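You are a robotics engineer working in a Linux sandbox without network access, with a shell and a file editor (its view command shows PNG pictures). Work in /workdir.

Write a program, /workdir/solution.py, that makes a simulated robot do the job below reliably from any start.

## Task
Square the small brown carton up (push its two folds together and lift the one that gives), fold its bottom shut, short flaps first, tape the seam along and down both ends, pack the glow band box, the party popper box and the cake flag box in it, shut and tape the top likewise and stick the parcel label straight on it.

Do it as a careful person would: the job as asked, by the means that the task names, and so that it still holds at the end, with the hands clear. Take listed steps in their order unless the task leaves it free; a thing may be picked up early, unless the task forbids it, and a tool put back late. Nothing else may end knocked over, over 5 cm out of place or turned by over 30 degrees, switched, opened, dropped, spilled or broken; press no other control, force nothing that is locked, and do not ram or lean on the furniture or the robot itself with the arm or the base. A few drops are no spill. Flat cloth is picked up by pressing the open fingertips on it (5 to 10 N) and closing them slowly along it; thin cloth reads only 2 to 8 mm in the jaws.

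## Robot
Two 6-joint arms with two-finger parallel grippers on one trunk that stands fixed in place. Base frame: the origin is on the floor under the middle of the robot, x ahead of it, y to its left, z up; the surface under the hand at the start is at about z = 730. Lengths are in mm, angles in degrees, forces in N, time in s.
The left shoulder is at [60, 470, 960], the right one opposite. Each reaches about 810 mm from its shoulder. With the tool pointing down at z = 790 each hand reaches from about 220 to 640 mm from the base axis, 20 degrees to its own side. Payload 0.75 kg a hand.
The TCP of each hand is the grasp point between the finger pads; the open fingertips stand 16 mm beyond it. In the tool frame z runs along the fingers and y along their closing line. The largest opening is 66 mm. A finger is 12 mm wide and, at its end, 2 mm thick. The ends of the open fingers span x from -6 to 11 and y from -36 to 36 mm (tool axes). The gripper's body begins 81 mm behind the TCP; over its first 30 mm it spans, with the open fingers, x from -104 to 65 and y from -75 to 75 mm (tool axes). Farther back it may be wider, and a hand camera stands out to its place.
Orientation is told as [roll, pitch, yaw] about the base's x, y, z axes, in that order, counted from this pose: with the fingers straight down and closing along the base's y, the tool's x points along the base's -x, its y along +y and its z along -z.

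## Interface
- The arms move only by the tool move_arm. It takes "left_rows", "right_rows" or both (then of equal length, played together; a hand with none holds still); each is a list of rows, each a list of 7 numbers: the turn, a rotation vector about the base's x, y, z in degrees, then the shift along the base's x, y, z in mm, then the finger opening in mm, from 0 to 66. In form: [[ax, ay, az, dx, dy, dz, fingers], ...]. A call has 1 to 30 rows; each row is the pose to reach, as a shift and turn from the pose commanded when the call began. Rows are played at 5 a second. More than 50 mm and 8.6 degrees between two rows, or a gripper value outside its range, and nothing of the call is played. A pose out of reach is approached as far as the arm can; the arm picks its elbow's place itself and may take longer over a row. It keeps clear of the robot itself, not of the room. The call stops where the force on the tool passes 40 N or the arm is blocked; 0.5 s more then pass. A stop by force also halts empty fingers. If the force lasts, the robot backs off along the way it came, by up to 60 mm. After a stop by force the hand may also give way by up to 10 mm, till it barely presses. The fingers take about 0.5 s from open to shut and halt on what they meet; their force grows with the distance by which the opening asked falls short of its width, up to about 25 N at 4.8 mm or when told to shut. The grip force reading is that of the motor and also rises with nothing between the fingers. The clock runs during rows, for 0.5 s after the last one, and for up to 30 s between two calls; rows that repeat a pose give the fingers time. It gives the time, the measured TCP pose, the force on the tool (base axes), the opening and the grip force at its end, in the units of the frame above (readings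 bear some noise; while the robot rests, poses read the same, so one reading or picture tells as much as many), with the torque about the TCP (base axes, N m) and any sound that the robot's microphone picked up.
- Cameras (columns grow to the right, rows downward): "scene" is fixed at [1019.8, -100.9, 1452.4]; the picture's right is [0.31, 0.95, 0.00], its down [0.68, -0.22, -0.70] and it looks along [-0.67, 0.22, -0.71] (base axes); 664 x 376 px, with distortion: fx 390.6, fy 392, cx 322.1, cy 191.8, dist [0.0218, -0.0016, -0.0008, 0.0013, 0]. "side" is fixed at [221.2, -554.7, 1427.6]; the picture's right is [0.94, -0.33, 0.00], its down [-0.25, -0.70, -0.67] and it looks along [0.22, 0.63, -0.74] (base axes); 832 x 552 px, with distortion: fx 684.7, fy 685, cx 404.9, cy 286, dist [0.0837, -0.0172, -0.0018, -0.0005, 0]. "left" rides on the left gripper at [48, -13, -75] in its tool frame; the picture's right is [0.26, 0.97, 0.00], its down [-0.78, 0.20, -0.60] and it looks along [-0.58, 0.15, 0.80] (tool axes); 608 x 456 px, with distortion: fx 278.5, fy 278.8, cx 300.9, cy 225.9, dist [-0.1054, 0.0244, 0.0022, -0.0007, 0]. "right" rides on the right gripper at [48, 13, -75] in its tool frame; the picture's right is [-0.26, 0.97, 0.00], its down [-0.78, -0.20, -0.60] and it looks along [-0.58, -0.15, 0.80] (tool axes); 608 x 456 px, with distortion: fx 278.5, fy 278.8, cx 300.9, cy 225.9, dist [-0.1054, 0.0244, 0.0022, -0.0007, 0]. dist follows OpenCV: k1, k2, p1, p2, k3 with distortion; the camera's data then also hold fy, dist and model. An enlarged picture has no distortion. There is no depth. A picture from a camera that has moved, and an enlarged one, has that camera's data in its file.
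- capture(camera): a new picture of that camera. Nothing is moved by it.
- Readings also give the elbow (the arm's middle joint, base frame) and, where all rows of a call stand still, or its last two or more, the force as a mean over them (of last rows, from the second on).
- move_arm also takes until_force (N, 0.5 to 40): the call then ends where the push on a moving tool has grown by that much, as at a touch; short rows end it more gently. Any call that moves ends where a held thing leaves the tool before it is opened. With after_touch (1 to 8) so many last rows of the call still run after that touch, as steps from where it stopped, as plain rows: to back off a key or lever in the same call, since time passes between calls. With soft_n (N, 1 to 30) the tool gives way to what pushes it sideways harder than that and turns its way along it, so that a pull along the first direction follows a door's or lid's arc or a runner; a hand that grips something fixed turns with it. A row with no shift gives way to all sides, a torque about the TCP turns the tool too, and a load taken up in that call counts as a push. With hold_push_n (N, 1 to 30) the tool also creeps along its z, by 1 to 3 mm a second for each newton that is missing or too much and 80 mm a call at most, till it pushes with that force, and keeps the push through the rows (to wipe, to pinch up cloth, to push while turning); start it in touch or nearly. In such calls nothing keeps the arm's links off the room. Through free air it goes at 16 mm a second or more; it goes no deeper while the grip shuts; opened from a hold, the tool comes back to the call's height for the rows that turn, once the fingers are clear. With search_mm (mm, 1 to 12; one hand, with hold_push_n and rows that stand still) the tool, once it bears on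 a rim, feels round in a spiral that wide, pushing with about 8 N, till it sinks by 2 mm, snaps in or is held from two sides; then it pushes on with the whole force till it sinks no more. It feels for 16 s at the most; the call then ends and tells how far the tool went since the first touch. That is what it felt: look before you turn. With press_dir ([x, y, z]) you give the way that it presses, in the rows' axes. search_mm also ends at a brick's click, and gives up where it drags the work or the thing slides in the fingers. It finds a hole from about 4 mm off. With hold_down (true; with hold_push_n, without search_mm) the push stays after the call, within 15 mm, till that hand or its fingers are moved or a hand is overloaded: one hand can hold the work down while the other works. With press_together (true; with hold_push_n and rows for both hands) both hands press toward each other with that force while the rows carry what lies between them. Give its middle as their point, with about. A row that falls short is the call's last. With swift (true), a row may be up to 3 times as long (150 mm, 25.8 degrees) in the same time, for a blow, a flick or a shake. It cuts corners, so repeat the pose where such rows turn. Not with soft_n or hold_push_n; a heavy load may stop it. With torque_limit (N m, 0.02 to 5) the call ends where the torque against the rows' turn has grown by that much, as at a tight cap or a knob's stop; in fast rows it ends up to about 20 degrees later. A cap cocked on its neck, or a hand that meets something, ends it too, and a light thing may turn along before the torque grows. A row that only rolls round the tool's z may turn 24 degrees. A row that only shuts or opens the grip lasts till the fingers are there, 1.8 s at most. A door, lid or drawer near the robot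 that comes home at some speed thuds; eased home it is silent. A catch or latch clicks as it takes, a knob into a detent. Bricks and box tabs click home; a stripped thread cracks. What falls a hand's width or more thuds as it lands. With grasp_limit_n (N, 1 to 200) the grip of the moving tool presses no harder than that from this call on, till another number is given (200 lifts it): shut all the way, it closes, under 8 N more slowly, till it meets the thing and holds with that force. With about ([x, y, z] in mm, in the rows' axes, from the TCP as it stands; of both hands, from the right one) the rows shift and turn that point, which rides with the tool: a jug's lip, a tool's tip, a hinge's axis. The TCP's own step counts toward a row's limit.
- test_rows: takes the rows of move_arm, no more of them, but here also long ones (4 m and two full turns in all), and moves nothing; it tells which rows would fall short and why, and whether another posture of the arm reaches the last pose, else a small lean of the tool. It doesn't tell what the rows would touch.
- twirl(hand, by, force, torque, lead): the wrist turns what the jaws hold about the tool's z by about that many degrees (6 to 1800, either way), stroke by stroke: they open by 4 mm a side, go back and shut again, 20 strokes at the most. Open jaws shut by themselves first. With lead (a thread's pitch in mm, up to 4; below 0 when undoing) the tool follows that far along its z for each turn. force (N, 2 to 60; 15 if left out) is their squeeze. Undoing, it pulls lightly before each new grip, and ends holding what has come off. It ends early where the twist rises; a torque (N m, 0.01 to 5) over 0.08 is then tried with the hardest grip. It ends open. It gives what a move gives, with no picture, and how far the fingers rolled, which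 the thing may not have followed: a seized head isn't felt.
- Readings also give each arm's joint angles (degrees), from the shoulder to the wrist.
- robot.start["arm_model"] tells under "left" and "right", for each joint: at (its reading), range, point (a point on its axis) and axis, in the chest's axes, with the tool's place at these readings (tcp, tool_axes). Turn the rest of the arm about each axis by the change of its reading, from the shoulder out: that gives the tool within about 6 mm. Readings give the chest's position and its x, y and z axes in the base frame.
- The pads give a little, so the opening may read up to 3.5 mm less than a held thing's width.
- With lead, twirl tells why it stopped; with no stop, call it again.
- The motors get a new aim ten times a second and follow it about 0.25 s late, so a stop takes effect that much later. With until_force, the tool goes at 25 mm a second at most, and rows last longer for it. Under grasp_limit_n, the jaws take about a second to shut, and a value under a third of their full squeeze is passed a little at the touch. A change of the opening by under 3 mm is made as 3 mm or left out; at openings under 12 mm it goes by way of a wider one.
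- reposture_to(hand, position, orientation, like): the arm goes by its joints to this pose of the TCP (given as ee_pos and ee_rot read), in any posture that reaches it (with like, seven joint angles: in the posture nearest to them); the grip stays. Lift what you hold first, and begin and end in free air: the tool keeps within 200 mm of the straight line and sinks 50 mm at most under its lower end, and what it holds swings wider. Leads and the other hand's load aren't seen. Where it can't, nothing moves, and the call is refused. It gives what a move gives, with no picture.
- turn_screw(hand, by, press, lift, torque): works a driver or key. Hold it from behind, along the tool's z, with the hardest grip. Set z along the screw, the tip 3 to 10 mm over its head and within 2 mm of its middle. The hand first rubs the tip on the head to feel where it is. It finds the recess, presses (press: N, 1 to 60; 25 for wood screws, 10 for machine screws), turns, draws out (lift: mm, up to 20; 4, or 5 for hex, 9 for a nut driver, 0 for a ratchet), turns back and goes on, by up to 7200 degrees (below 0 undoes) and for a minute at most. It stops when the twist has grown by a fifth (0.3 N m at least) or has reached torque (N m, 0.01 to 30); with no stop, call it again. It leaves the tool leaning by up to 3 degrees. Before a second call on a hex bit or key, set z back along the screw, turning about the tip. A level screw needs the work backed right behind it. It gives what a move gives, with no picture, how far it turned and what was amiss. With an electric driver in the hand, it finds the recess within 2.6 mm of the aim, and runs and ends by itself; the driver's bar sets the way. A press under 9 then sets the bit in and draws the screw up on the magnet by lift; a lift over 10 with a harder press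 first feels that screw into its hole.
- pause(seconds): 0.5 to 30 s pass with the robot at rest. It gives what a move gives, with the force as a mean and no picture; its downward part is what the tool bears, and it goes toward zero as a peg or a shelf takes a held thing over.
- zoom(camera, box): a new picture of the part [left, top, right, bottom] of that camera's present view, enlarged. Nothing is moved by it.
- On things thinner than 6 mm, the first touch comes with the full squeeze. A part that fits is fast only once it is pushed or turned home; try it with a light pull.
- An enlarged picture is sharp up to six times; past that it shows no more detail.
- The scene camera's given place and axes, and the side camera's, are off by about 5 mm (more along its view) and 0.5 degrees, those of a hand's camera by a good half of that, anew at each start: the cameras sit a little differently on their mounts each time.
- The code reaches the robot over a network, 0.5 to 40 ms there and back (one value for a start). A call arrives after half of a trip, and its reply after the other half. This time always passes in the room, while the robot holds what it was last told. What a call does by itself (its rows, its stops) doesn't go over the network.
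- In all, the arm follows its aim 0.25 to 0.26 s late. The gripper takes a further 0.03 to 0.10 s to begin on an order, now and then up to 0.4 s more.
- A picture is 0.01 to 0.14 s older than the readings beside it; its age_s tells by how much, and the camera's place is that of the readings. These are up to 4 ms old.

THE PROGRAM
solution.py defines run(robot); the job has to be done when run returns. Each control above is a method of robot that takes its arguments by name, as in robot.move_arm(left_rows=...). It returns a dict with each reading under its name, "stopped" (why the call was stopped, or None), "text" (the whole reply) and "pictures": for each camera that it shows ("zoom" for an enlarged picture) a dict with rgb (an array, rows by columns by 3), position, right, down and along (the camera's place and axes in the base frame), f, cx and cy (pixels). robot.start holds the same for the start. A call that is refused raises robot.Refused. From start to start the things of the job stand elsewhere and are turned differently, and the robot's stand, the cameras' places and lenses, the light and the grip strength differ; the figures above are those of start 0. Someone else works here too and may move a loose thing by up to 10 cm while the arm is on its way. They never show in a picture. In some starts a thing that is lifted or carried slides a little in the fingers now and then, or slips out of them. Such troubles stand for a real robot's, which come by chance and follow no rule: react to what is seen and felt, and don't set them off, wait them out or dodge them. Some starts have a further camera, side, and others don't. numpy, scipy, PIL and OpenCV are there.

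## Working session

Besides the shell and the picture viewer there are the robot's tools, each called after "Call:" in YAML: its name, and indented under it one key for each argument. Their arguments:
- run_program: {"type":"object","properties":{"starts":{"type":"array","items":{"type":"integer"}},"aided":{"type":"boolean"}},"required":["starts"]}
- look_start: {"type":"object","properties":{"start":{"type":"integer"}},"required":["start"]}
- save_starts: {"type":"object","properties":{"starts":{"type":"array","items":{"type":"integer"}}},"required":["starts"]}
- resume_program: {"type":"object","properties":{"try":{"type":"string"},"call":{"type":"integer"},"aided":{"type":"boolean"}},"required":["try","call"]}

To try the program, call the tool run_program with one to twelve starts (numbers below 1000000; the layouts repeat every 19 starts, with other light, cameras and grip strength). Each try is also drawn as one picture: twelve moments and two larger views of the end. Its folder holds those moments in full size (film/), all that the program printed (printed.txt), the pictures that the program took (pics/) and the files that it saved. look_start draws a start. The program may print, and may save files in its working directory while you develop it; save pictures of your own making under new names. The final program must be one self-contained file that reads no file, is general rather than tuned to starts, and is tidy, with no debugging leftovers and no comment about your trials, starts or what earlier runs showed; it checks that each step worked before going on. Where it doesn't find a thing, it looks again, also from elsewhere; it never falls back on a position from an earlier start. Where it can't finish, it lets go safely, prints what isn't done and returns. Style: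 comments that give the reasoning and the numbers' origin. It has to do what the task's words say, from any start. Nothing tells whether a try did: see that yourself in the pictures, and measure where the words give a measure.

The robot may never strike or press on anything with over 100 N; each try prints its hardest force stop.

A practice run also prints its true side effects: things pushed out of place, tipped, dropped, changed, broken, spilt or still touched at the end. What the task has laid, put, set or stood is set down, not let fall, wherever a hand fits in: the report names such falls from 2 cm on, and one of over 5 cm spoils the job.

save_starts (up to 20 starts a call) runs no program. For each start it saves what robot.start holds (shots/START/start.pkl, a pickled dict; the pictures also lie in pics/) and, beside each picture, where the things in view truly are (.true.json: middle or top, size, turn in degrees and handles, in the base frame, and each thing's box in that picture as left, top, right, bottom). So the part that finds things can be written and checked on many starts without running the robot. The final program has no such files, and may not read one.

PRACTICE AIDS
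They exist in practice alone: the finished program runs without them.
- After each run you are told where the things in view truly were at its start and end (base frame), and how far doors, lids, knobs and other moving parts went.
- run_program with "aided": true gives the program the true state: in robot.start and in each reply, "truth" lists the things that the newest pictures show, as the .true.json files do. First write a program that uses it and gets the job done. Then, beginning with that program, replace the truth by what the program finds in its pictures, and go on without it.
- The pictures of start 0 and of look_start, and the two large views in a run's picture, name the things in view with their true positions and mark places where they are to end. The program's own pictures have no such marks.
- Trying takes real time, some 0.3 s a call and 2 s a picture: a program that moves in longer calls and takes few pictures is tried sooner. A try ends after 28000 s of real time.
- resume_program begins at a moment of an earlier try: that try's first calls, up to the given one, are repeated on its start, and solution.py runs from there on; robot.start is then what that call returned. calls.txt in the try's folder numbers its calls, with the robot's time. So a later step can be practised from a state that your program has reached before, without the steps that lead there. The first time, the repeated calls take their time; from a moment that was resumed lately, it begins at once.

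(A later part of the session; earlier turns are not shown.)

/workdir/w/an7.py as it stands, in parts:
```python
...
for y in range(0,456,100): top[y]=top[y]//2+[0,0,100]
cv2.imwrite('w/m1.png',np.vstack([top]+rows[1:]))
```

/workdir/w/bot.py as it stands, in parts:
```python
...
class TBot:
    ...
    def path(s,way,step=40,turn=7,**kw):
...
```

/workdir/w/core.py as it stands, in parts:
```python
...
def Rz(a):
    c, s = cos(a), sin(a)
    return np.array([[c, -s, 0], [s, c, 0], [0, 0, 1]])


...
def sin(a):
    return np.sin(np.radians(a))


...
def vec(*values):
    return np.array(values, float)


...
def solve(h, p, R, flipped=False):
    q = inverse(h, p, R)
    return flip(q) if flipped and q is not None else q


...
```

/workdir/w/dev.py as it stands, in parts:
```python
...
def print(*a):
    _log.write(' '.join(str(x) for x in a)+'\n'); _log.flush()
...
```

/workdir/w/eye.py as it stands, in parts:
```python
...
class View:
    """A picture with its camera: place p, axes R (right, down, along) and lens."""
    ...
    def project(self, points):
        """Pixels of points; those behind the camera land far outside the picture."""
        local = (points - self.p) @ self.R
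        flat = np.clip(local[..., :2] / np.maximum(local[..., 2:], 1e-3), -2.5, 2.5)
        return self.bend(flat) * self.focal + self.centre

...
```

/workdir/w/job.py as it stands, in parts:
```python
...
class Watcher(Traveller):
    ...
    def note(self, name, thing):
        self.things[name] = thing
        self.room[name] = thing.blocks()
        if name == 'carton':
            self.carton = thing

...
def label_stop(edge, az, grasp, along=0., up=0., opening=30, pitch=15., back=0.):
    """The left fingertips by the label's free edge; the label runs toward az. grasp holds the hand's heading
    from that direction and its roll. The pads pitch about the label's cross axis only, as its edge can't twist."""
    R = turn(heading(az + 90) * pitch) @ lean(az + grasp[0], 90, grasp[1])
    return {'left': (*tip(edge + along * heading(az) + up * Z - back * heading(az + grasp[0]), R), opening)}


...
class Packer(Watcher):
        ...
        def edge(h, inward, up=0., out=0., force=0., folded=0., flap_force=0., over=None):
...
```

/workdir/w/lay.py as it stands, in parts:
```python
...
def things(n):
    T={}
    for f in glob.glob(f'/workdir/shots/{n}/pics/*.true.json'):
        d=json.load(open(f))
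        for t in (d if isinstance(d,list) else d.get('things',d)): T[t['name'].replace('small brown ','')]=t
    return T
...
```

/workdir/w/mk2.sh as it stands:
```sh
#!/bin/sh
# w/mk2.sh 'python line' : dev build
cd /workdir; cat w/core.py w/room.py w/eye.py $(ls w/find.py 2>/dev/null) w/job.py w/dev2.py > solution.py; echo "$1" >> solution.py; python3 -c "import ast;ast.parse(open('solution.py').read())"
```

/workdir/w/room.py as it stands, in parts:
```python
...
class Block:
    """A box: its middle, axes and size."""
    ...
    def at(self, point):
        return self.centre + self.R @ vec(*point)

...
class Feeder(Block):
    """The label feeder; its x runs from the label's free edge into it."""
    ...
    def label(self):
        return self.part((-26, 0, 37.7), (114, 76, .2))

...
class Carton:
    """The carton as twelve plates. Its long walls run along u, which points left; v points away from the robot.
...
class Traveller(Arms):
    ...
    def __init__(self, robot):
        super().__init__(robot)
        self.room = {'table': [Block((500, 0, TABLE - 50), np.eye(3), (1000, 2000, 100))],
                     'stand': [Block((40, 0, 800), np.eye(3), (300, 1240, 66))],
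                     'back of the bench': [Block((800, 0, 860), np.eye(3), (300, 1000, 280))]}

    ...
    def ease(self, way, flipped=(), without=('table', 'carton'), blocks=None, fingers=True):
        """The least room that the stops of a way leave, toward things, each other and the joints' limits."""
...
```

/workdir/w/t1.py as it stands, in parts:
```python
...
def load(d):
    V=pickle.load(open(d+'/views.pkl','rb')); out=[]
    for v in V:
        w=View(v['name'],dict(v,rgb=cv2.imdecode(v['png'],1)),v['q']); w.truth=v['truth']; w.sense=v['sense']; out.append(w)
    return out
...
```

```bash
cd /workdir; cat w/eye.py
```

```text
# ---------------------------------------------------------------- cameras

# Outline of the open fingers in the left hand camera's picture; the right one is its mirror image.
FINGERS = [[(0, 148), (218, 131), (224, 170), (88, 456), (0, 456)],
           [(376, 200), (395, 178), (608, 278), (608, 456), (410, 456)]]


def rotation(M):
    """The rotation nearest to a matrix of rounded numbers."""
    U, _, V = np.linalg.svd(M)
    return U @ V


class View:
    """A picture with its camera: place p, axes R (right, down, along) and lens."""

    def __init__(self, name, picture, readings):
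        self.name, self.rgb, self.readings = name, picture['rgb'], readings
        self.p = np.array(picture['position'], float)
        self.R = rotation(np.column_stack([picture[axis] for axis in ('right', 'down', 'along')]))
        self.focal = vec(picture['f'], picture.get('fy', picture['f']))
        self.centre = vec(picture['cx'], picture['cy'])
        self.dist = np.array(picture.get('dist', np.zeros(5)), float)
        self.free = np.ones(self.rgb.shape[:2], np.uint8)
        if name in HANDS:
            for outline in FINGERS:
                cv2.fillPoly(self.free, [np.int32([(x if name == 'left' else 604 - x, y) for x, y in outline])], 0)
            self.free[148:, -5:] = 0

    def bend(self, flat):
        """Lens distortion, as in OpenCV."""
        k1, k2, p1, p2, k3 = self.dist
        x, y = flat[..., 0], flat[..., 1]
        r = x * x + y * y
        radial = 1 + r * (k1 + r * (k2 + r * k3))
        return np.stack([x * radial + 2 * p1 * x * y + p2 * (r + 2 * x * x),
                         y * radial + p1 * (r + 2 * y * y) + 2 * p2 * x * y], -1)

    def project(self, points):
        """Pixels of points; those behind the camera land far outside the picture."""
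        local = (points - self.p) @ self.R
        flat = np.clip(local[..., :2] / np.maximum(local[..., 2:], 1e-3), -2.5, 2.5)
        return self.bend(flat) * self.focal + self.centre

    def flatten(self, pixels):
        """Pixels as points of the ideal picture plane at distance 1."""
        flat = bent = (np.asarray(pixels, float) - self.centre) / self.focal
        for _ in range(12):
            flat = flat + bent - self.bend(flat)
        return flat

    def rays(self, pixels):
        flat = self.flatten(pixels)
        return np.concatenate([flat, np.ones_like(flat[..., :1])], -1) @ self.R.T

    def hide(self, balls):
        """Leave out what lies behind these balls (x, y, z, radius)."""
        for pixel, local, radius in zip(self.project(balls[:, :3]), (balls[:, :3] - self.p) @ self.R, balls[:, 3] + 6):
            if local[2] > radius and norm(local) < 2.2 * local[2]:
                cv2.circle(self.free, np.int32(pixel), int(self.focal[0] * radius * norm(local) / local[2] ** 2) + 1, 0, -1)

    def on_level(self, pixels, z):
        rays = self.rays(pixels)
        return self.p + rays * ((z - self.p[2]) / rays[..., 2:])


class Rig:
    """Where the hand cameras truly are: joint offsets (6), mount shift (3) and mount turn (3) for each arm."""

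    # Expected size of these errors: the readings lie 2 to 6 degrees off, mostly at the wrist,
    # and a hand camera about 3 mm and 0.3 degrees.
    SPREAD = vec(.5, .5, .7, 2, 2, 2, 1.8, 1.8, 1.8, .2, .2, .2)
    # What such a model leaves unexplained in a single picture (mm, degrees).
    SLACK = vec(.6, .6, .6, .08, .08, .08)

    def __init__(self, views):
        self.mount, self.error = {}, {h: np.zeros(12) for h in HANDS}
        for view in views:
            p, R = forward(view.name, view.readings[view.name])
            self.mount[view.name] = (view.p - p) @ R, R.T @ view.R

    def camera(self, h, reading, error):
        p, R = forward(h, reading + error[:6])
        return p + R @ (self.mount[h][0] + error[6:9]), R @ turn(error[9:]) @ self.mount[h][1]

    def place(self, view):
        view.p, view.R = self.camera(view.name, view.readings[view.name], self.error[view.name])
        return view

    def misfit(self, view, error):
        p, R = self.camera(view.name, view.readings[view.name], error)
        return np.r_[view.p - p, rotvec(view.R @ R.T)] / self.SLACK

    def fit(self, views):
        """Bundle adjustment on features of the room. Returns the number of sightings that agree, per hand."""
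        point, shot, flat = feature_tracks(views)
        count, focal = len(views), views[0].focal[0]
        for round_, blur in enumerate([30, 20, 20, 10, 10, 5, 5, 3, 3, 2, 1.5, 1, 1, .7, .7, .7]):
            p, R = np.array([v.p for v in views])[shot], np.array([v.R for v in views])[shot]
            if round_ in (0, 2, 4, 6):
                points = triangulate(point, p, np.einsum('nij,nj->ni', R, np.c_[flat, np.ones(len(flat))]))
            arm = points[point] - p
            local = np.einsum('nji,nj->ni', R, arm)
            ahead = local[:, 2] > 60
            depth = np.where(ahead, local[:, 2], 1e3)[:, None]
            miss = (local[:, :2] / depth - flat) * focal
            size = np.linalg.norm(miss, axis=1)
            weight = (ahead / np.hypot(1, size / blur) / max(.5, blur / 2))[:, None]
            by_local = np.concatenate([np.tile(np.eye(2), (len(flat), 1, 1)), -(local[:, :2] / depth)[:, :, None]], 2)
            by_point = np.einsum('nij,nkj->nik', by_local * (focal * weight / depth)[:, :, None], R)
            by_camera = np.concatenate([-by_point, np.radians(np.cross(by_point, arm[:, None]))], 2)
            A, B, miss = blocks(by_camera, shot, count), blocks(by_point, point, len(points)), (miss * weight).ravel()

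            # The points are eliminated (Schur complement); cameras and arm errors remain.
            own = np.zeros((len(points), 3, 3))
            np.add.at(own, point, np.einsum('nij,nik->njk', by_point, by_point))
            own += np.eye(3) * (1e-3 * (round_ < 6) * np.trace(own, axis1=1, axis2=2)[:, None, None] + 1e-6)
            loose, both = blocks(np.linalg.inv(own), np.arange(len(points)), len(points)), A.T @ B
            ties, tied = self.ties(views)
            normal, slope = ties.T @ ties, ties.T @ tied
            normal[:6 * count, :6 * count] += (A.T @ A - both @ loose @ both.T).toarray()
            slope[:6 * count] += A.T @ miss - both @ (loose @ (B.T @ miss))
            step = -np.linalg.solve(normal, slope)
            points -= (loose @ (B.T @ miss + both.T @ step[:6 * count])).reshape(-1, 3)
            for view, move in zip(views, step[:6 * count].reshape(-1, 6)):
                view.p, view.R = view.p + move[:3], turn(move[3:]) @ view.R
            for h, change in zip(HANDS, step[6 * count:].reshape(2, 12)):
                self.error[h] = self.error[h] + change
        names = np.array([v.name for v in views])[shot]
        return {h: int((ahead & (size < 1) & (names == h)).sum()) for h in HANDS}

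    def ties(self, views):
        """Linearised residuals that tie each camera to its arm, and the arm errors to zero."""
        n = 6 * len(views)
        ties, tied = np.zeros((n + 24, n + 24)), np.zeros(n + 24)
        for k, view in enumerate(views):
            rows, first, error = slice(6 * k, 6 * k + 6), n + 12 * HANDS.index(view.name), self.error[view.name]
            tied[rows] = self.misfit(view, error)
            ties[rows, rows] = np.diag(1 / self.SLACK)
            ties[rows, first:first + 12] = np.transpose([self.misfit(view, error + d) - tied[rows] for d in np.eye(12) * .01]) / .01
        ties[n:, n:] = np.diag(1 / np.tile(self.SPREAD, 2))
        tied[n:] = ties[n:, n:] @ np.concatenate([self.error[h] for h in HANDS])
        return ties, tied


def blocks(values, columns, count):
    """A sparse matrix with one of the given blocks in each block row."""
    rows, width = values.shape[1:]
    return sparse.bsr_matrix((values, columns, np.arange(len(values) + 1)), (rows * len(values), width * count)).tocsr()


def triangulate(point, origins, rays):
    """Where the rays of each point meet; parallel rays give a point across the room."""
    rays = rays / np.linalg.norm(rays, axis=1, keepdims=True)
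    across = np.eye(3) - rays[:, :, None] * rays[:, None]
    A, b = np.zeros((point.max() + 1, 3, 3)), np.zeros((point.max() + 1, 3))
    np.add.at(A, point, across + 3e-4 * np.eye(3))
    np.add.at(b, point, np.einsum('nij,nj->ni', across, origins) + 3e-4 * (origins + 2500 * rays))
    return np.linalg.solve(A, b[:, :, None])[:, :, 0]


def feature_tracks(views):
    """SIFT features seen in three pictures or more: for each sighting its track, picture and ideal place."""
    sift, flats, looks = cv2.SIFT_create(1800, contrastThreshold=.012, enable_precise_upscale=True), [], []
    for view in views:
        keys, look = sift.detectAndCompute(cv2.cvtColor(view.rgb, cv2.COLOR_RGB2GRAY), view.free)
        flats.append(view.flatten([key.pt for key in keys]))
        looks.append(np.sqrt(look / (look.sum(1, keepdims=True) + 1e-6)))
    first, pairs = np.cumsum([0] + [len(f) for f in flats]), []
    for i in range(len(views)):
        for j in range(i):
            apart = 1 - looks[i] @ looks[j].T
            each, mate = np.arange(len(apart)), apart.argmin(1)
            best, mutual = apart[each, mate], apart.argmin(0)[mate] == each
            apart[each, mate] = 9
            clear = np.flatnonzero(mutual & (best < .62 * apart.min(1)))
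            if len(clear) >= 14:
                agree = cv2.findEssentialMat(flats[i][clear], flats[j][mate[clear]], np.eye(3), cv2.RANSAC, .999, 1 / 280)[1]
                if agree is not None and agree.sum() >= 12:
                    pairs += [(first[i] + k, first[j] + mate[k]) for k in clear[agree.ravel() > 0]]
    if not pairs:
        raise Trouble('the hand cameras show nothing to calibrate on')
    graph = sparse.coo_matrix((np.ones(len(pairs)), tuple(np.transpose(pairs))), (first[-1], first[-1]))
    track, shot = connected_components(graph, directed=False)[1], np.repeat(np.arange(len(views)), np.diff(first))
    sightings = np.bincount(track)
    pictures = np.bincount(np.unique(track * len(views) + shot) // len(views))
    good = ((sightings >= 3) & (pictures == sightings))[track]
    return np.unique(track[good], return_inverse=True)[1], shot[good], np.concatenate(flats)[good]
```

View /workdir/start0/pics/000_side.png

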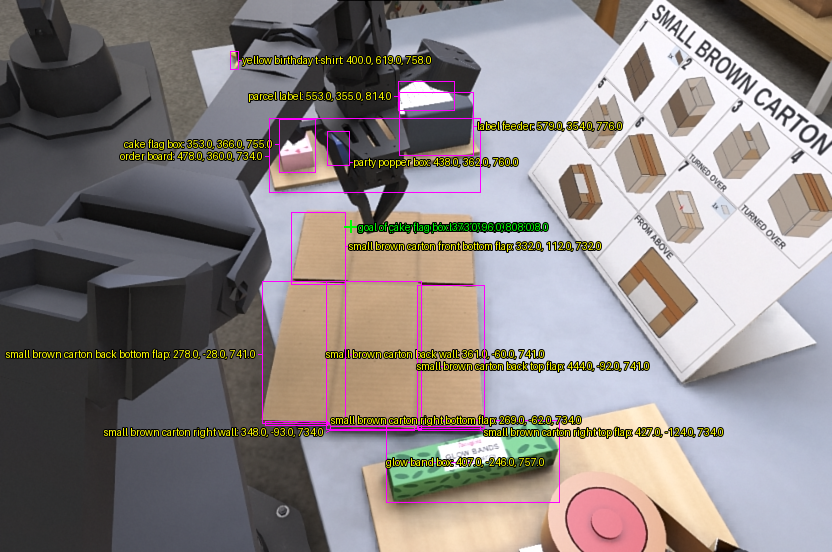

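```bash
cd /workdir; python3 - <<'E'
import pickle,glob,numpy as np
for d in sorted(glob.glob('runs/07[67]_*')):
    V=pickle.load(open(d+'/views.pkl','rb')); T={}
    for v in V:
        for t in v['truth']: T[t['name']]=t
    print(d)
    for k,t in T.items():
        if 'carton' not in k: print('   ',k,t.get('centre'),t.get('size'),t.get('yaw'))
E
```

```text
runs/076_start19
    glow band box [407.0, -246.0, 757.0] [180.0, 36.0, 36.0] -5.0
    party popper box [438.0, 362.0, 760.0] [110.0, 52.0, 42.0] -93.0
    cake flag box [353.0, 366.0, 755.0] [95.0, 50.0, 32.0] -93.0
    parcel label [553.0, 355.0, 814.0] [76.0, 114.0, 0.0] -93.0
    order board [478.0, 360.0, 734.0] [160.0, 340.0, 9.0] -93.0
    label feeder [579.0, 354.0, 776.0] [120.0, 118.0, 75.0] -93.0
    red tape gun [454.0, -370.0, 768.0] [307.0, 125.0, 58.0] -5.0
    yellow birthday t-shirt [400.0, 619.0, 758.0] None None
    tape gun board [459.0, -341.0, 734.0] [240.0, 350.0, 9.0] -95.0
runs/077_start22
    glow band box [325.0, -264.0, 757.0] [180.0, 36.0, 36.0] 6.0
    party popper box [394.0, 352.0, 760.0] [110.0, 52.0, 42.0] -99.0
    cake flag box [310.0, 365.0, 755.0] [95.0, 50.0, 32.0] -99.0
    parcel label [507.0, 335.0, 814.0] [76.0, 114.0, 0.0] -99.0
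    label feeder [533.0, 331.0, 776.0] [120.0, 118.0, 75.0] -99.0
    order board [433.0, 346.0, 734.0] [160.0, 340.0, 9.0] -99.0
    red tape gun [396.0, -377.0, 768.0] [307.0, 125.0, 58.0] 6.0
    yellow birthday t-shirt [350.0, 619.0, 758.0] None None
    tape gun board [394.0, -347.0, 734.0] [240.0, 350.0, 9.0] -84.0
runs/077_start24
    glow band box [329.0, -228.0, 757.0] [180.0, 36.0, 36.0] 1.0
    party popper box [448.0, 334.0, 760.0] [110.0, 52.0, 42.0] 88.0
    cake flag box [533.0, 331.0, 755.0] [95.0, 50.0, 32.0] 88.0
    parcel label [333.0, 337.0, 814.0] [76.0, 114.0, 0.0] 88.0
    label feeder [307.0, 338.0, 776.0] [120.0, 118.0, 75.0] 88.0
    order board [408.0, 335.0, 734.0] [160.0, 340.0, 9.0] 88.0
    red tape gun [391.0, -347.0, 768.0] [307.0, 125.0, 58.0] 1.0
    yellow birthday t-shirt [350.0, 619.0, 758.0] None None
    tape gun board [392.0, -317.0, 734.0] [240.0, 350.0, 9.0] -89.0
runs/077_start25
    glow band box [448.0, -300.0, 757.0] [180.0, 36.0, 36.0] -82.0
    party popper box [474.0, 324.0, 760.0] [110.0, 52.0, 42.0] 90.0
    cake flag box [559.0, 325.0, 755.0] [95.0, 50.0, 32.0] 90.0
    parcel label [359.0, 324.0, 814.0] [76.0, 114.0, 0.0] 90.0
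    label feeder [333.0, 324.0, 776.0] [120.0, 118.0, 75.0] 90.0
    order board [434.0, 324.0, 734.0] [160.0, 340.0, 9.0] 90.0
    red tape gun [337.0, -374.0, 768.0] [307.0, 125.0, 58.0] -82.0
    yellow birthday t-shirt [350.0, 619.0, 758.0] None None
    tape gun board [367.0, -371.0, 734.0] [240.0, 350.0, 9.0] -172.0
runs/077_start29
    glow band box [312.0, -261.0, 757.0] [180.0, 36.0, 36.0] -11.0
    party popper box [320.0, 323.0, 760.0] [110.0, 52.0, 42.0] -86.0
    cake flag box [236.0, 317.0, 755.0] [95.0, 50.0, 32.0] -86.0
    parcel label [435.0, 331.0, 814.0] [76.0, 114.0, 0.0] -86.0
    label feeder [461.0, 332.0, 776.0] [120.0, 118.0, 75.0] -86.0
    order board [360.0, 326.0, 734.0] [160.0, 340.0, 9.0] -86.0
    red tape gun [347.0, -389.0, 768.0] [307.0, 125.0, 58.0] -11.0
    yellow birthday t-shirt [300.0, 569.0, 758.0] None None
    tape gun board [354.0, -360.0, 734.0] [240.0, 350.0, 9.0] -101.0
```

```bash
cd /workdir; sed -i 's/Block((800, 0, 860), np.eye(3), (300, 1000, 280))/Block((800, 0, 860), np.eye(3), (300, 600, 280))/' w/room.py; w/mk2.sh ''; time OMP_NUM_THREADS=1 python3 w/dry2.py > /tmp/dry.txt 2>&1; grep -E "^[0-9]|FAILED|square|! label" /tmp/dry.txt | cut -c1-250
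```

```text
0: calls 504 pics 110 robot 991s cpu 13s
   ! square [360,50] az 100.0 sh 2 140 15
   ! label (0, 90) ['left'] [350,0] az 84.0 sh 90 [90,90,90,90] 264.0
1: calls 504 pics 110 robot 988s cpu 12s
   ! square [360,20] az 90.0 sh 2  100 18
   ! label (20, 90) ['left'] [350,0] az 84.0 sh 90 [90,90,90,90] 264.0
2: calls 498 pics 110 robot 941s cpu 10s
   ! square [340,50] az 80.0 sh 2  120 20
   ! label (35, 90) ['left'] [350,0] az 84.0 sh 90 [90,90,90,90] 264.0
3: calls 131 pics 42 robot 217s cpu 3s
   ! square [340,35] az 100.0 sh 2 140 18
   FAILED #131 Trouble('the right arm does not reach [ 432. -391.  919.]') ['tape_half:1248', 'take_gun:1220', 'move:305', 'plan:260']
4: calls 511 pics 112 robot 1009s cpu 8s
   ! square [340,35] az 100.0 sh 2 140 12
   ! label (-60, 90) [] [350,20] az 110.0 sh 90 [90,90,90,90] 290
5: calls 512 pics 112 robot 1011s cpu 8s
   ! square [380,35] az 70.0 sh 2  120 1
   ! label (60, 90) [] [350,20] az 50.0 sh 90 [90,90,90,90] 230
6: calls 468 pics 104 robot 892s cpu 7s
   ! square [420,20] az 70.0 sh 2  120 2
   FAILED #468 Trouble('the label is out of reach') ['label:1399', 'lp2:47', 'label_plan:1392']
7: calls 506 pics 110 robot 993s cpu 8s
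   ! square [380,30] az 90.0 sh 2  120 -8
   ! label (-50, 90) ['left'] [350,20] az 110.0 sh 90 [90,90,90,90] 290
8: calls 507 pics 112 robot 956s cpu 8s
   ! square [320,35] az 80.0 sh 2  120 2
   ! label (-50, 90) ['left'] [350,20] az 110.0 sh 90 [90,90,90,90] 290
9: calls 474 pics 104 robot 931s cpu 7s
   ! square [380,50] az 70.0 sh 2  140 5
   FAILED #474 Trouble('the label is out of reach') ['label:1399', 'lp2:47', 'label_plan:1392']
10: calls 474 pics 104 robot 926s cpu 7s
   ! square [360,5] az 100.0 sh 2  100 10
   FAILED #474 Trouble('the label is out of reach') ['label:1399', 'lp2:47', 'label_plan:1392']
11: calls 128 pics 41 robot 215s cpu 3s
   ! square [380,-10] az 100.0 sh  100 20
   FAILED #128 Trouble('the right arm does not reach [ 414. -512.  833.]') ['tape_half:1248', 'take_gun:1210', 'approach:565']
12: calls 505 pics 110 robot 993s cpu 10s
   ! square [340,50] az 100.0 sh 2 140 13
   ! label (-35, -90) ['left'] [350,0] az 84.0 sh 90 [90,90,90,90] 264.0
13: calls 505 pics 110 robot 986s cpu 11s
   ! square [420,35] az 90.0 sh 2  120 4
   ! label (20, 90) ['left'] [350,0] az 84.0 sh 90 [90,90,90,90] 264.0
14: calls 507 pics 110 robot 994s cpu 9s
   ! square [320,35] az 90.0 sh 2  100 23
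   ! label (-35, -90) ['left'] [350,0] az 84.0 sh 90 [90,90,90,90] 264.0
15: calls 507 pics 112 robot 963s cpu 9s
   ! square [360,50] az 100.0 sh 2 140 5
   ! label (-50, 90) ['left'] [350,20] az 110.0 sh 90 [90,90,90,90] 290
16: calls 474 pics 104 robot 928s cpu 7s
   ! square [400,5] az 70.0 sh 2 [ 100 5
   FAILED #474 Trouble('the label is out of reach') ['label:1399', 'lp2:47', 'label_plan:1392']
17: calls 504 pics 110 robot 989s cpu 9s
   ! square [360,50] az 90.0 sh 2  140 5
   ! label (35, 90) ['left'] [350,0] az 84.0 sh 90 [90,90,90,90] 264.0
18: calls 507 pics 110 robot 989s cpu 11s
   ! square [400,35] az 80.0 sh 2  120 19
   ! label (0, 90) ['left'] [350,0] az 84.0 sh 90 [90,90,90,90] 264.0
real	1m24.456s
user	2m39.623s
sys	0m0.727s
```

```bash
cd /workdir; grep -E "^[0-9]|^   ! [0-9]" /tmp/dry.txt | awk '/^[0-9]/{n=$1; next} {k=$2; $1="";$2=""; a[k]=a[k] " " n $0} END{for(k in a) print k, substr(a[k],1,420)}' | sort -n | sed "s/'//g" | cut -c1-400
python3 - <<'E'
import sys; sys.path.insert(0,'/workdir/w'); import lay
for n in range(19):
    T=lay.things(n); f=lambda k: (T[k]['centre'][:2],T[k]['yaw']) if k in T else None
    print(n,'C',f('carton'),'G',f('glow band box'),'P',f('party popper box'),'F',f('label feeder'))
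E
```

```text
0:calibrate:788  1:  {r reach: -8} 4:  {r reach: -6} 5:  {r reach: -6} 6:  {r reach: 2} 17:  {r reach: 5}
1:push_open:1020  5:  {l party popper box: -1, l label feeder: 5, l order board: 5, r q4: 6, r glow band box: 2} 6:  {l party popper box: 2, r tape gun board: 0} 7:  {l party popper box: 1, l label feeder: -11, l order board: 8, r glow band box: -4, r tape gun: 7, r tape gun board: 7} 8:  {l party popper box: -1, l label feeder: 4, l order board: 1} 9:  {l label feeder: 7, r q4: 7, r glow band box
1:push_open:1023  5:  {l party popper box: -1, l label feeder: 5, l order board: 4, r q4: 7, r glow band box: 3} 6:  {l party popper box: 2, l order board: 8, r tape gun board: 2} 7:  {l party popper box: 1, l label feeder: -11, l order board: 6, r glow band box: -7, r tape gun board: 7} 8:  {l party popper box: 0, l label feeder: 4, l order board: 2} 9:  {l party popper box: 7, l label feeder: 5,
1:push_open:1025  5:  {l party popper box: 5, l label feeder: 7, r q4: 7} 6:  {r tape gun board: 8} 7:  {l label feeder: -9, r glow band box: 4} 8:  {l party popper box: 4} 9:  {r q4: 8} 15:  {r tape gun: 7}
1:push_open:1030  5:  {r q4: 8} 7:  {l label feeder: -5}
2:roll:1055  5:  {r stand: 4} 6:  {r tape gun: 7} 8:  {r stand: -6} 9:  {r stand: 0} 15:  {r tape gun: 1}
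2:roll:1057  5:  {r stand: 5} 8:  {r stand: -5} 9:  {r stand: 1} 15:  {r tape gun: 1}
2:roll:1058  8:  {r stand: -2}
5:take_gun:1210  3:  {r joints: 5}
5:take_gun:1213  3:  {r joints: 5}
5:take_gun:1215  3:  {r joints: 5}
5:take_gun:1220  13:  {r back of the bench: 7} 18:  {r joints: 6}
5:take_gun:1221  18:  {r joints: 7}
5:wind:1200  18:  {r joints: 8}
7:strip:1288  0:  {r joints: 7} 1:  {r joints: 7} 2:  {r joints: 7} 4:  {r joints: 7} 5:  {r joints: 7} 6:  {r joints: 7} 7:  {r joints: 7} 8:  {r joints: 7} 9:  {r joints: 7} 10:  {r joints: 7} 12:  {r joints: 7} 13:  {r joints: 7} 14:  {r joints: 7} 15:  {r joints: 7} 16:  {r joints: 7} 17:  {r joints: 7} 18:  {r joints: 7}
7:take_gun:1220  13:  {r back of the bench: 7} 18:  {r joints: 6}
7:take_gun:1221  18:  {r joints: 7}
7:wind:1200  18:  {r joints: 8}
8:roll:1059  4:  {l label feeder: 4} 7:  {l label feeder: 4} 8:  {l label feeder: 4} 10:  {l label feeder: 1}
8:turn_over:1083  0:  {l reach: 1} 1:  {l reach: 1} 2:  {l reach: 1} 4:  {l reach: 1} 5:  {l reach: 1} 6:  {l reach: 1} 7:  {l reach: 1} 8:  {l reach: 1} 9:  {l reach: 1} 10:  {l reach: 1} 12:  {l reach: 1} 13:  {l reach: 1} 14:  {l reach: 1} 15:  {l reach: 1} 16:  {l reach: 1} 17:  {l reach: 1} 18:  {l reach: 1}
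11:pack:1326  0:  {l label feeder: 7} 1:  {l label feeder: 7} 2:  {l label feeder: 7} 4:  {l label feeder: 7} 5:  {l label feeder: 7} 6:  {l label feeder: 7} 7:  {l label feeder: 7} 8:  {l label feeder: 7} 9:  {l label feeder: 7} 10:  {l label feeder: 6} 12:  {l label feeder: 7} 13:  {l label feeder: 6} 14:  {l label feeder: 7} 15:  {l label feeder: 7} 16:  {l label feeder: 7} 17:  {l label feeder
11:pack:1352  0:  {l reach: 6} 1:  {l reach: 6} 2:  {l reach: 6} 4:  {l reach: 6} 5:  {l reach: 6} 6:  {l reach: 6} 7:  {l reach: 6} 8:  {l reach: 6} 9:  {l reach: 6} 10:  {l reach: 6} 12:  {l reach: 6} 13:  {l reach: 6} 14:  {l reach: 6} 15:  {l reach: 6} 16:  {l reach: 6} 17:  {l reach: 6} 18:  {l reach: 6}
11:pack:1358  0:  {l reach: 6} 1:  {l reach: 6} 2:  {l reach: 6} 4:  {l reach: 6} 5:  {l reach: 6} 6:  {l reach: 6} 7:  {l reach: 6} 8:  {l reach: 6} 9:  {l reach: 6} 10:  {l reach: 6} 12:  {l reach: 6} 13:  {l reach: 6} 14:  {l reach: 6} 15:  {l reach: 6} 16:  {l reach: 6} 17:  {l reach: 6} 18:  {l reach: 6}
12:pack:1321  10:  {l stand: -2}
12:pack:1324  10:  {l stand: -9}
12:pack:1326  4:  {l stand: 0} 10:  {l stand: -11}
12:pack:1327  4:  {l stand: 0} 10:  {l stand: -5}
12:pack:1328  4:  {l stand: 0} 10:  {l stand: -5}
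15:take_gun:1220  13:  {r back of the bench: 7} 18:  {r joints: 6}
15:take_gun:1221  18:  {r joints: 7}
15:wind:1200  18:  {r joints: 8}
16:shove:1106  0:  {l q4: 7} 0:  {r q4: 6} 1:  {l q4: 7} 1:  {r q4: 6} 2:  {l q4: 7} 2:  {r q4: 6} 4:  {l q4: 7} 4:  {r q4: 6} 5:  {l q4: 7} 5:  {r q4: 6} 6:  {l q4: 7} 6:  {r q4: 6} 7:  {l q4: 7} 7:  {r q4: 6} 8:  {l q4: 7} 8:  {r q4: 6} 9:  {l q4: 7} 9:  {r q4: 6} 10:  {l q4: 7} 10:  {r q4: 6} 12:  {l q4: 7} 12:  {r q4: 6} 13:  {l q4: 7} 13:  {r q4: 6} 14:  {l q4: 7} 14:  {r q4
17:take_gun:1220  13:  {r back of the bench: 7} 18:  {r joints: 6}
17:take_gun:1221  18:  {r joints: 7}
17:wind:1200  18:  {r joints: 8}
18:dab:1423  0:  {hands: 3} 1:  {hands: 3} 2:  {hands: 3} 4:  {hands: 3} 5:  {hands: 3} 7:  {hands: 3} 8:  {hands: 3} 12:  {hands: 3} 13:  {hands: 3} 14:  {hands: 3} 15:  {hands: 3} 17:  {hands: 3} 18:  {hands: 3}
18:label:1438  4:  {r reach: 6} 5:  {r reach: -1} 7:  {r reach: 6} 8:  {r reach: 6} 15:  {r reach: 6}
18:see_carton:835  5:  {r reach: 6}
18:shove:1106  5:  {r q4: 8}
0 C ([415.0, 80.0], -111.0) G ([407.0, -246.0], -5.0) P ([438.0, 362.0], -93.0) F ([579.0, 354.0], -93.0)
1 C ([430.0, 105.0], -90.0) G ([433.0, -273.0], -9.0) P ([421.0, 354.0], -88.0) F ([562.0, 359.0], -88.0)
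2 C ([414.0, 100.0], -99.0) G ([548.0, -313.0], -98.0) P ([390.0, 376.0], -92.0) F ([531.0, 372.0], -92.0)
3 C ([395.0, 62.0], -80.0) G ([325.0, -264.0], 6.0) P ([394.0, 352.0], -99.0) F ([533.0, 331.0], -99.0)
4 C ([342.0, 74.0], -99.0) G ([302.0, -245.0], -2.0) P ([323.0, 374.0], -105.0) F ([459.0, 337.0], -105.0)
5 C ([317.0, 84.0], -75.0) G ([329.0, -228.0], 1.0) P ([448.0, 334.0], 88.0) F ([307.0, 338.0], 88.0)
6 C ([344.0, 94.0], -84.0) G ([448.0, -300.0], -82.0) P ([474.0, 324.0], 90.0) F ([333.0, 324.0], 90.0)
7 C ([380.0, 105.0], -90.0) G ([350.0, -225.0], 0.0) P ([360.0, 335.0], -90.0) F None
8 C ([380.0, 105.0], -90.0) G ([516.0, -326.0], -103.0) P ([360.0, 335.0], -90.0) F ([501.0, 335.0], -90.0)
9 C ([394.0, 90.0], -87.0) G ([338.0, -221.0], 3.0) P ([470.0, 355.0], 80.0) F ([331.0, 379.0], 80.0)
10 C ([347.0, 59.0], -102.0) G ([312.0, -261.0], -11.0) P ([321.0, 323.0], -86.0) F ([461.0, 332.0], -86.0)
11 C ([395.0, 79.0], -78.0) G ([411.0, -374.0], 0.0) P ([422.0, 317.0], -86.0) F ([563.0, 326.0], -86.0)
12 C ([398.0, 81.0], -99.0) G ([364.0, -234.0], -7.0) P ([386.0, 363.0], -100.0) F ([525.0, 338.0], -100.0)
13 C ([369.0, 97.0], -74.0) G ([378.0, -231.0], -1.0) P ([416.0, 338.0], -82.0) F ([555.0, 357.0], -82.0)
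14 C ([367.0, 78.0], -103.0) G ([343.0, -259.0], 0.0) P ([361.0, 373.0], -102.0) F ([499.0, 345.0], -102.0)
15 C ([408.0, 101.0], -81.0) G ([487.0, -285.0], -86.0) P ([362.0, 362.0], -95.0) F ([502.0, 350.0], -95.0)
16 C ([379.0, 49.0], -92.0) G ([347.0, -260.0], -5.0) P ([469.0, 315.0], 84.0) F ([329.0, 329.0], 84.0)
17 C ([315.0, 88.0], -94.0) G ([354.0, -222.0], -3.0) P ([369.0, 359.0], -84.0) F ([509.0, 374.0], -84.0)
18 C ([449.0, 129.0], -92.0) G ([372.0, -265.0], 0.0) P ([440.0, 364.0], -81.0) F ([579.0, 387.0], -81.0)
```

```bash
cd /workdir; cat > w/t2.py <<'E'
import sys,pickle; sys.path.insert(0,'/workdir/w'); import lay
for f in('core','room','eye','job'): exec(open(f'/workdir/w/{f}.py').read())
class R: start=pickle.load(open('/workdir/shots/0/start.pkl','rb'))
def world(n):
    P=Packer(R); T=lay.things(n); g=T['party popper box']; g=Block(g['centre'],Rz(g['yaw']),g['size'])
    P.note('label feeder',Feeder(vec(*g.at((0,141,0))[:2],776.5),g.R@Rz(90))); P.note('order board',Block(vec(*g.at((0,40,0))[:2],734.5),g.R,(160,340,9)))
    P.note('carton',Carton((350,0),84.,lower=90.,upper=(90,)*4)); return P
if __name__=='__main__':
  for n in range(19):
    P=world(n); f=P.things['label feeder']; label=f.label(); edge=label.at((-57,0,0)); out=[]
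    for pitch in(15,25,35):
        best={}
        for rel in(0,15,-15,30,-30,45,-45,60,-60):
            for roll in(90,-90):
                for fl in(['left'],[]):
                    g=(rel,roll); up=24*sin(pitch)-4
                    way=[label_stop(edge,label.yaw,g,a,u+up,30,pitch) for a,u in((-20,60),(-20,0),(14,0),(-20,10),(-40,70))]
                    qs=[solve('left',*s['left'][:2],bool(fl)) for s in way]
                    if any(q is None or abs(q[4])<15 for q in qs): continue
                    r=min(P.ease(way,fl,('label feeder',)),P.ease(way,fl,(),fingers=False))
                    if r>5: best.setdefault(rel,[]).append(f"{'+' if roll>0 else '-'}{'f' if fl else 'n'}{min(r,99):.0f}")
        ks=sorted(best,key=abs)[:2]; out.append(f'p{pitch}: '+' '.join(f"{k}:{'/'.join(best[k])}" for k in ks))
    print(n,np.round(edge[:2]),round(label.yaw),' | '.join(out))
E
python3 w/t2.py
```

```text
0 [496. 359.] -3 p15: 0:+f28/+n28/-f28/-n28 15:+f27/+n27/-f27/-n27 | p25: 0:+f52/+n37/-f52/-n37 15:+f49/+n49/-f49/-n49 | p35: 0:+f70/+n55/-f70/-n55 15:+f69/+n69/-f69/-n69
1 [479. 356.] 2 p15: 0:+f28/+n28/-f28/-n28 15:+f27/+n27/-f27/-n27 | p25: 0:+f52/+n52/-f52/-n52 15:+f49/+n49/-f49/-n49 | p35: 0:+f70/+n70/-f70/-n70 15:+f68/+n69/-f69/-n68
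2 [448. 374.] -2 p15: 0:+f11/+n11/-f11/-n11 15:+f13/+n13/-f13/-n13 | p25: 0:+f47/+n40/-f47/-n40 15:+f49/+n49/-f49/-n49 | p35: 0:+f61/+n52/-f61/-n52 15:+f69/+n69/-f69/-n69
3 [451. 343.] -9 p15: 0:+f15/+n15/-f15/-n15 15:+f13/+n13/-f13/-n13 | p25: 0:+f51/+n23/-f51/-n23 15:+f49/+n49/-f49/-n49 | p35: 0:+f66/+n33/-f66/-n33 15:+f69/+n69/-f69/-n69
4 [379. 359.] -15 p15: -45:+f18/+n18/-f18/-n18 -60:+f15/+n15/-f15/-n15 | p25: 0:+f6/-f6 15:+f22/+n22/-f22/-n22 | p35: 0:+f23/-f23 15:+f36/+n36/-f36/-n36
5 [390. 336.] 178 p15: 60:+n15/-n15 | p25: 45:+n21/-n21 60:+n28/-n28 | p35: 30:+n18/-n18 45:+n39/-n39
6 [416. 324.] 180 p15: 60:+n15/-n15 | p25: 45:+n18/-n18 60:+n28/-n28 | p35: 30:+n11/-n11 45:+n37/-n37
7 [418. 335.] 0 p15: 45:+f18/+n18/-f18/-n18 -45:+f18/+n18/-f18/-n18 | p25: 0:+f40/+n40/-f40/-n40 15:+f40/+n40/-f40/-n40 | p35: 0:+f63/+n63/-f63/-n63 15:+f69/+n69/-f69/-n69
8 [418. 335.] 0 p15: 45:+f18/+n18/-f18/-n18 -45:+f18/+n18/-f18/-n18 | p25: 0:+f40/+n40/-f40/-n40 15:+f40/+n40/-f40/-n40 | p35: 0:+f63/+n63/-f63/-n63 15:+f69/+n69/-f69/-n69
9 [413. 365.] 170 p15:  | p25: 60:+n13/-n13 | p35: 45:+n7/-n7 60:+n26/-n26
10 [379. 327.] 4 p15: -60:+f11/+n11/-f15/-n15 | p25: 0:+f25/+n25/-f25/-n25 15:+f25/+n25/-f25/-n25 | p35: 0:+f35/+n35/-f35/-n35 15:+f37/+n37/-f37/-n37
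11 [480. 321.] 4 p15: 0:+f28/+n28/-f28/-n28 15:+f27/+n27/-f27/-n27 | p25: 0:+f52/+n52/-f52/-n52 15:+f49/+n49/-f49/-n49 | p35: 0:+f70/+n70/-f70/-n70 15:+f61/+n69/-f69/-n61
12 [443. 353.] -10 p15: 0:+f10/+n10/-f10/-n10 15:+f7/+n7/-f7/-n7 | p25: 0:+f43/+n11/-f43/-n11 15:+f46/+n46/-f46/-n46 | p35: 0:+f58/+n19/-f58/-n19 15:+f69/+n69/-f69/-n69
13 [473. 346.] 8 p15: 0:+f28/+n28/-f28/-n28 15:+f27/+n27/-f27/-n27 | p25: 0:+f52/+n52/-f52/-n52 15:+f49/+n49/-f49/-n49 | p35: 0:+f70/+n70/-f70/-n70 15:+f64/+n69/-f69/-n64
14 [418. 361.] -12 p15: -15:+f6/+n6/-f6/-n6 -30:+f23/+n23/-f23/-n23 | p25: 0:+f27/-f27 15:+f38/+n38/-f38/-n38 | p35: 0:+f42/-f42 15:+f56/+n56/-f56/-n56
15 [420. 357.] -5 p15: -30:+f13/+n13/-f13/-n13 45:+f17/+n17/-f17/-n17 | p25: 0:+f35/+n35/-f35/-n35 15:+f39/+n39/-f39/-n39 | p35: 0:+f50/+n50/-f50/-n50 15:+f69/+n69/-f69/-n69
16 [411. 321.] 174 p15: 60:+n15/-n15 | p25: 45:+n6/-n6 60:+n28/-n28 | p35: 45:+n25/-n25 60:+n42/-n42
17 [427. 365.] 6 p15: 15:+f6/+n6/-f6/-n6 30:+f20/+n20/-f20/-n20 | p25: 0:+f44/+n44/-f44/-n44 15:+f45/+n45/-f45/-n45 | p35: 0:+f64/+n64/-f64/-n64 15:+f69/+n69/-f69/-n69
18 [497. 373.] 9 p15: 0:+f28/+n28/-f28/-n28 15:+f27/+n27/-f27/-n27 | p25: 0:+f52/+n52/-f52/-n52 15:+f49/+n49/-f49/-n49 | p35: 0:+f70/+n70/-f70/-n70 15:+f61/+n69/-f69/-n61
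```

```bash
cd /workdir; python3 - <<'E'
import pickle,numpy as np,cv2
for f in('core','eye'): exec(open(f'/workdir/w/{f}.py').read())
s=pickle.load(open('shots/10/start.pkl','rb')); print(s['pictures'].keys())
out=[]
for cam in('scene','side'):
    if cam not in s['pictures']: s=pickle.load(open('shots/0/start.pkl','rb'))
    v=View(cam,s['pictures'][cam],None)
    xs,ys=np.meshgrid(np.arange(450,-150,-1.),np.arange(700,-700,-1.),indexing='ij'); px=v.project(np.dstack([xs,ys,np.full_like(xs,833)])).astype(np.float32)
    im=cv2.remap(v.rgb,px[...,0],px[...,1],1); im=(255*(im/255.)**.6).astype(np.uint8)[...,::-1].copy()
    for x in range(-100,450,100): cv2.line(im,(0,450-x),(1400,450-x),(0,255,255)); cv2.putText(im,str(x),(0,450-x),0,.5,(0,0,255))
    for y in range(-600,700,100): cv2.line(im,(700-y,0),(700-y,20),(0,255,255)); cv2.putText(im,str(y),(700-y,32),0,.5,(0,0,255))
    out.append(im)
cv2.imwrite('w/m1.png',np.vstack(out))
E
```

```text
dict_keys(['scene', 'right', 'left', 'side'])
```

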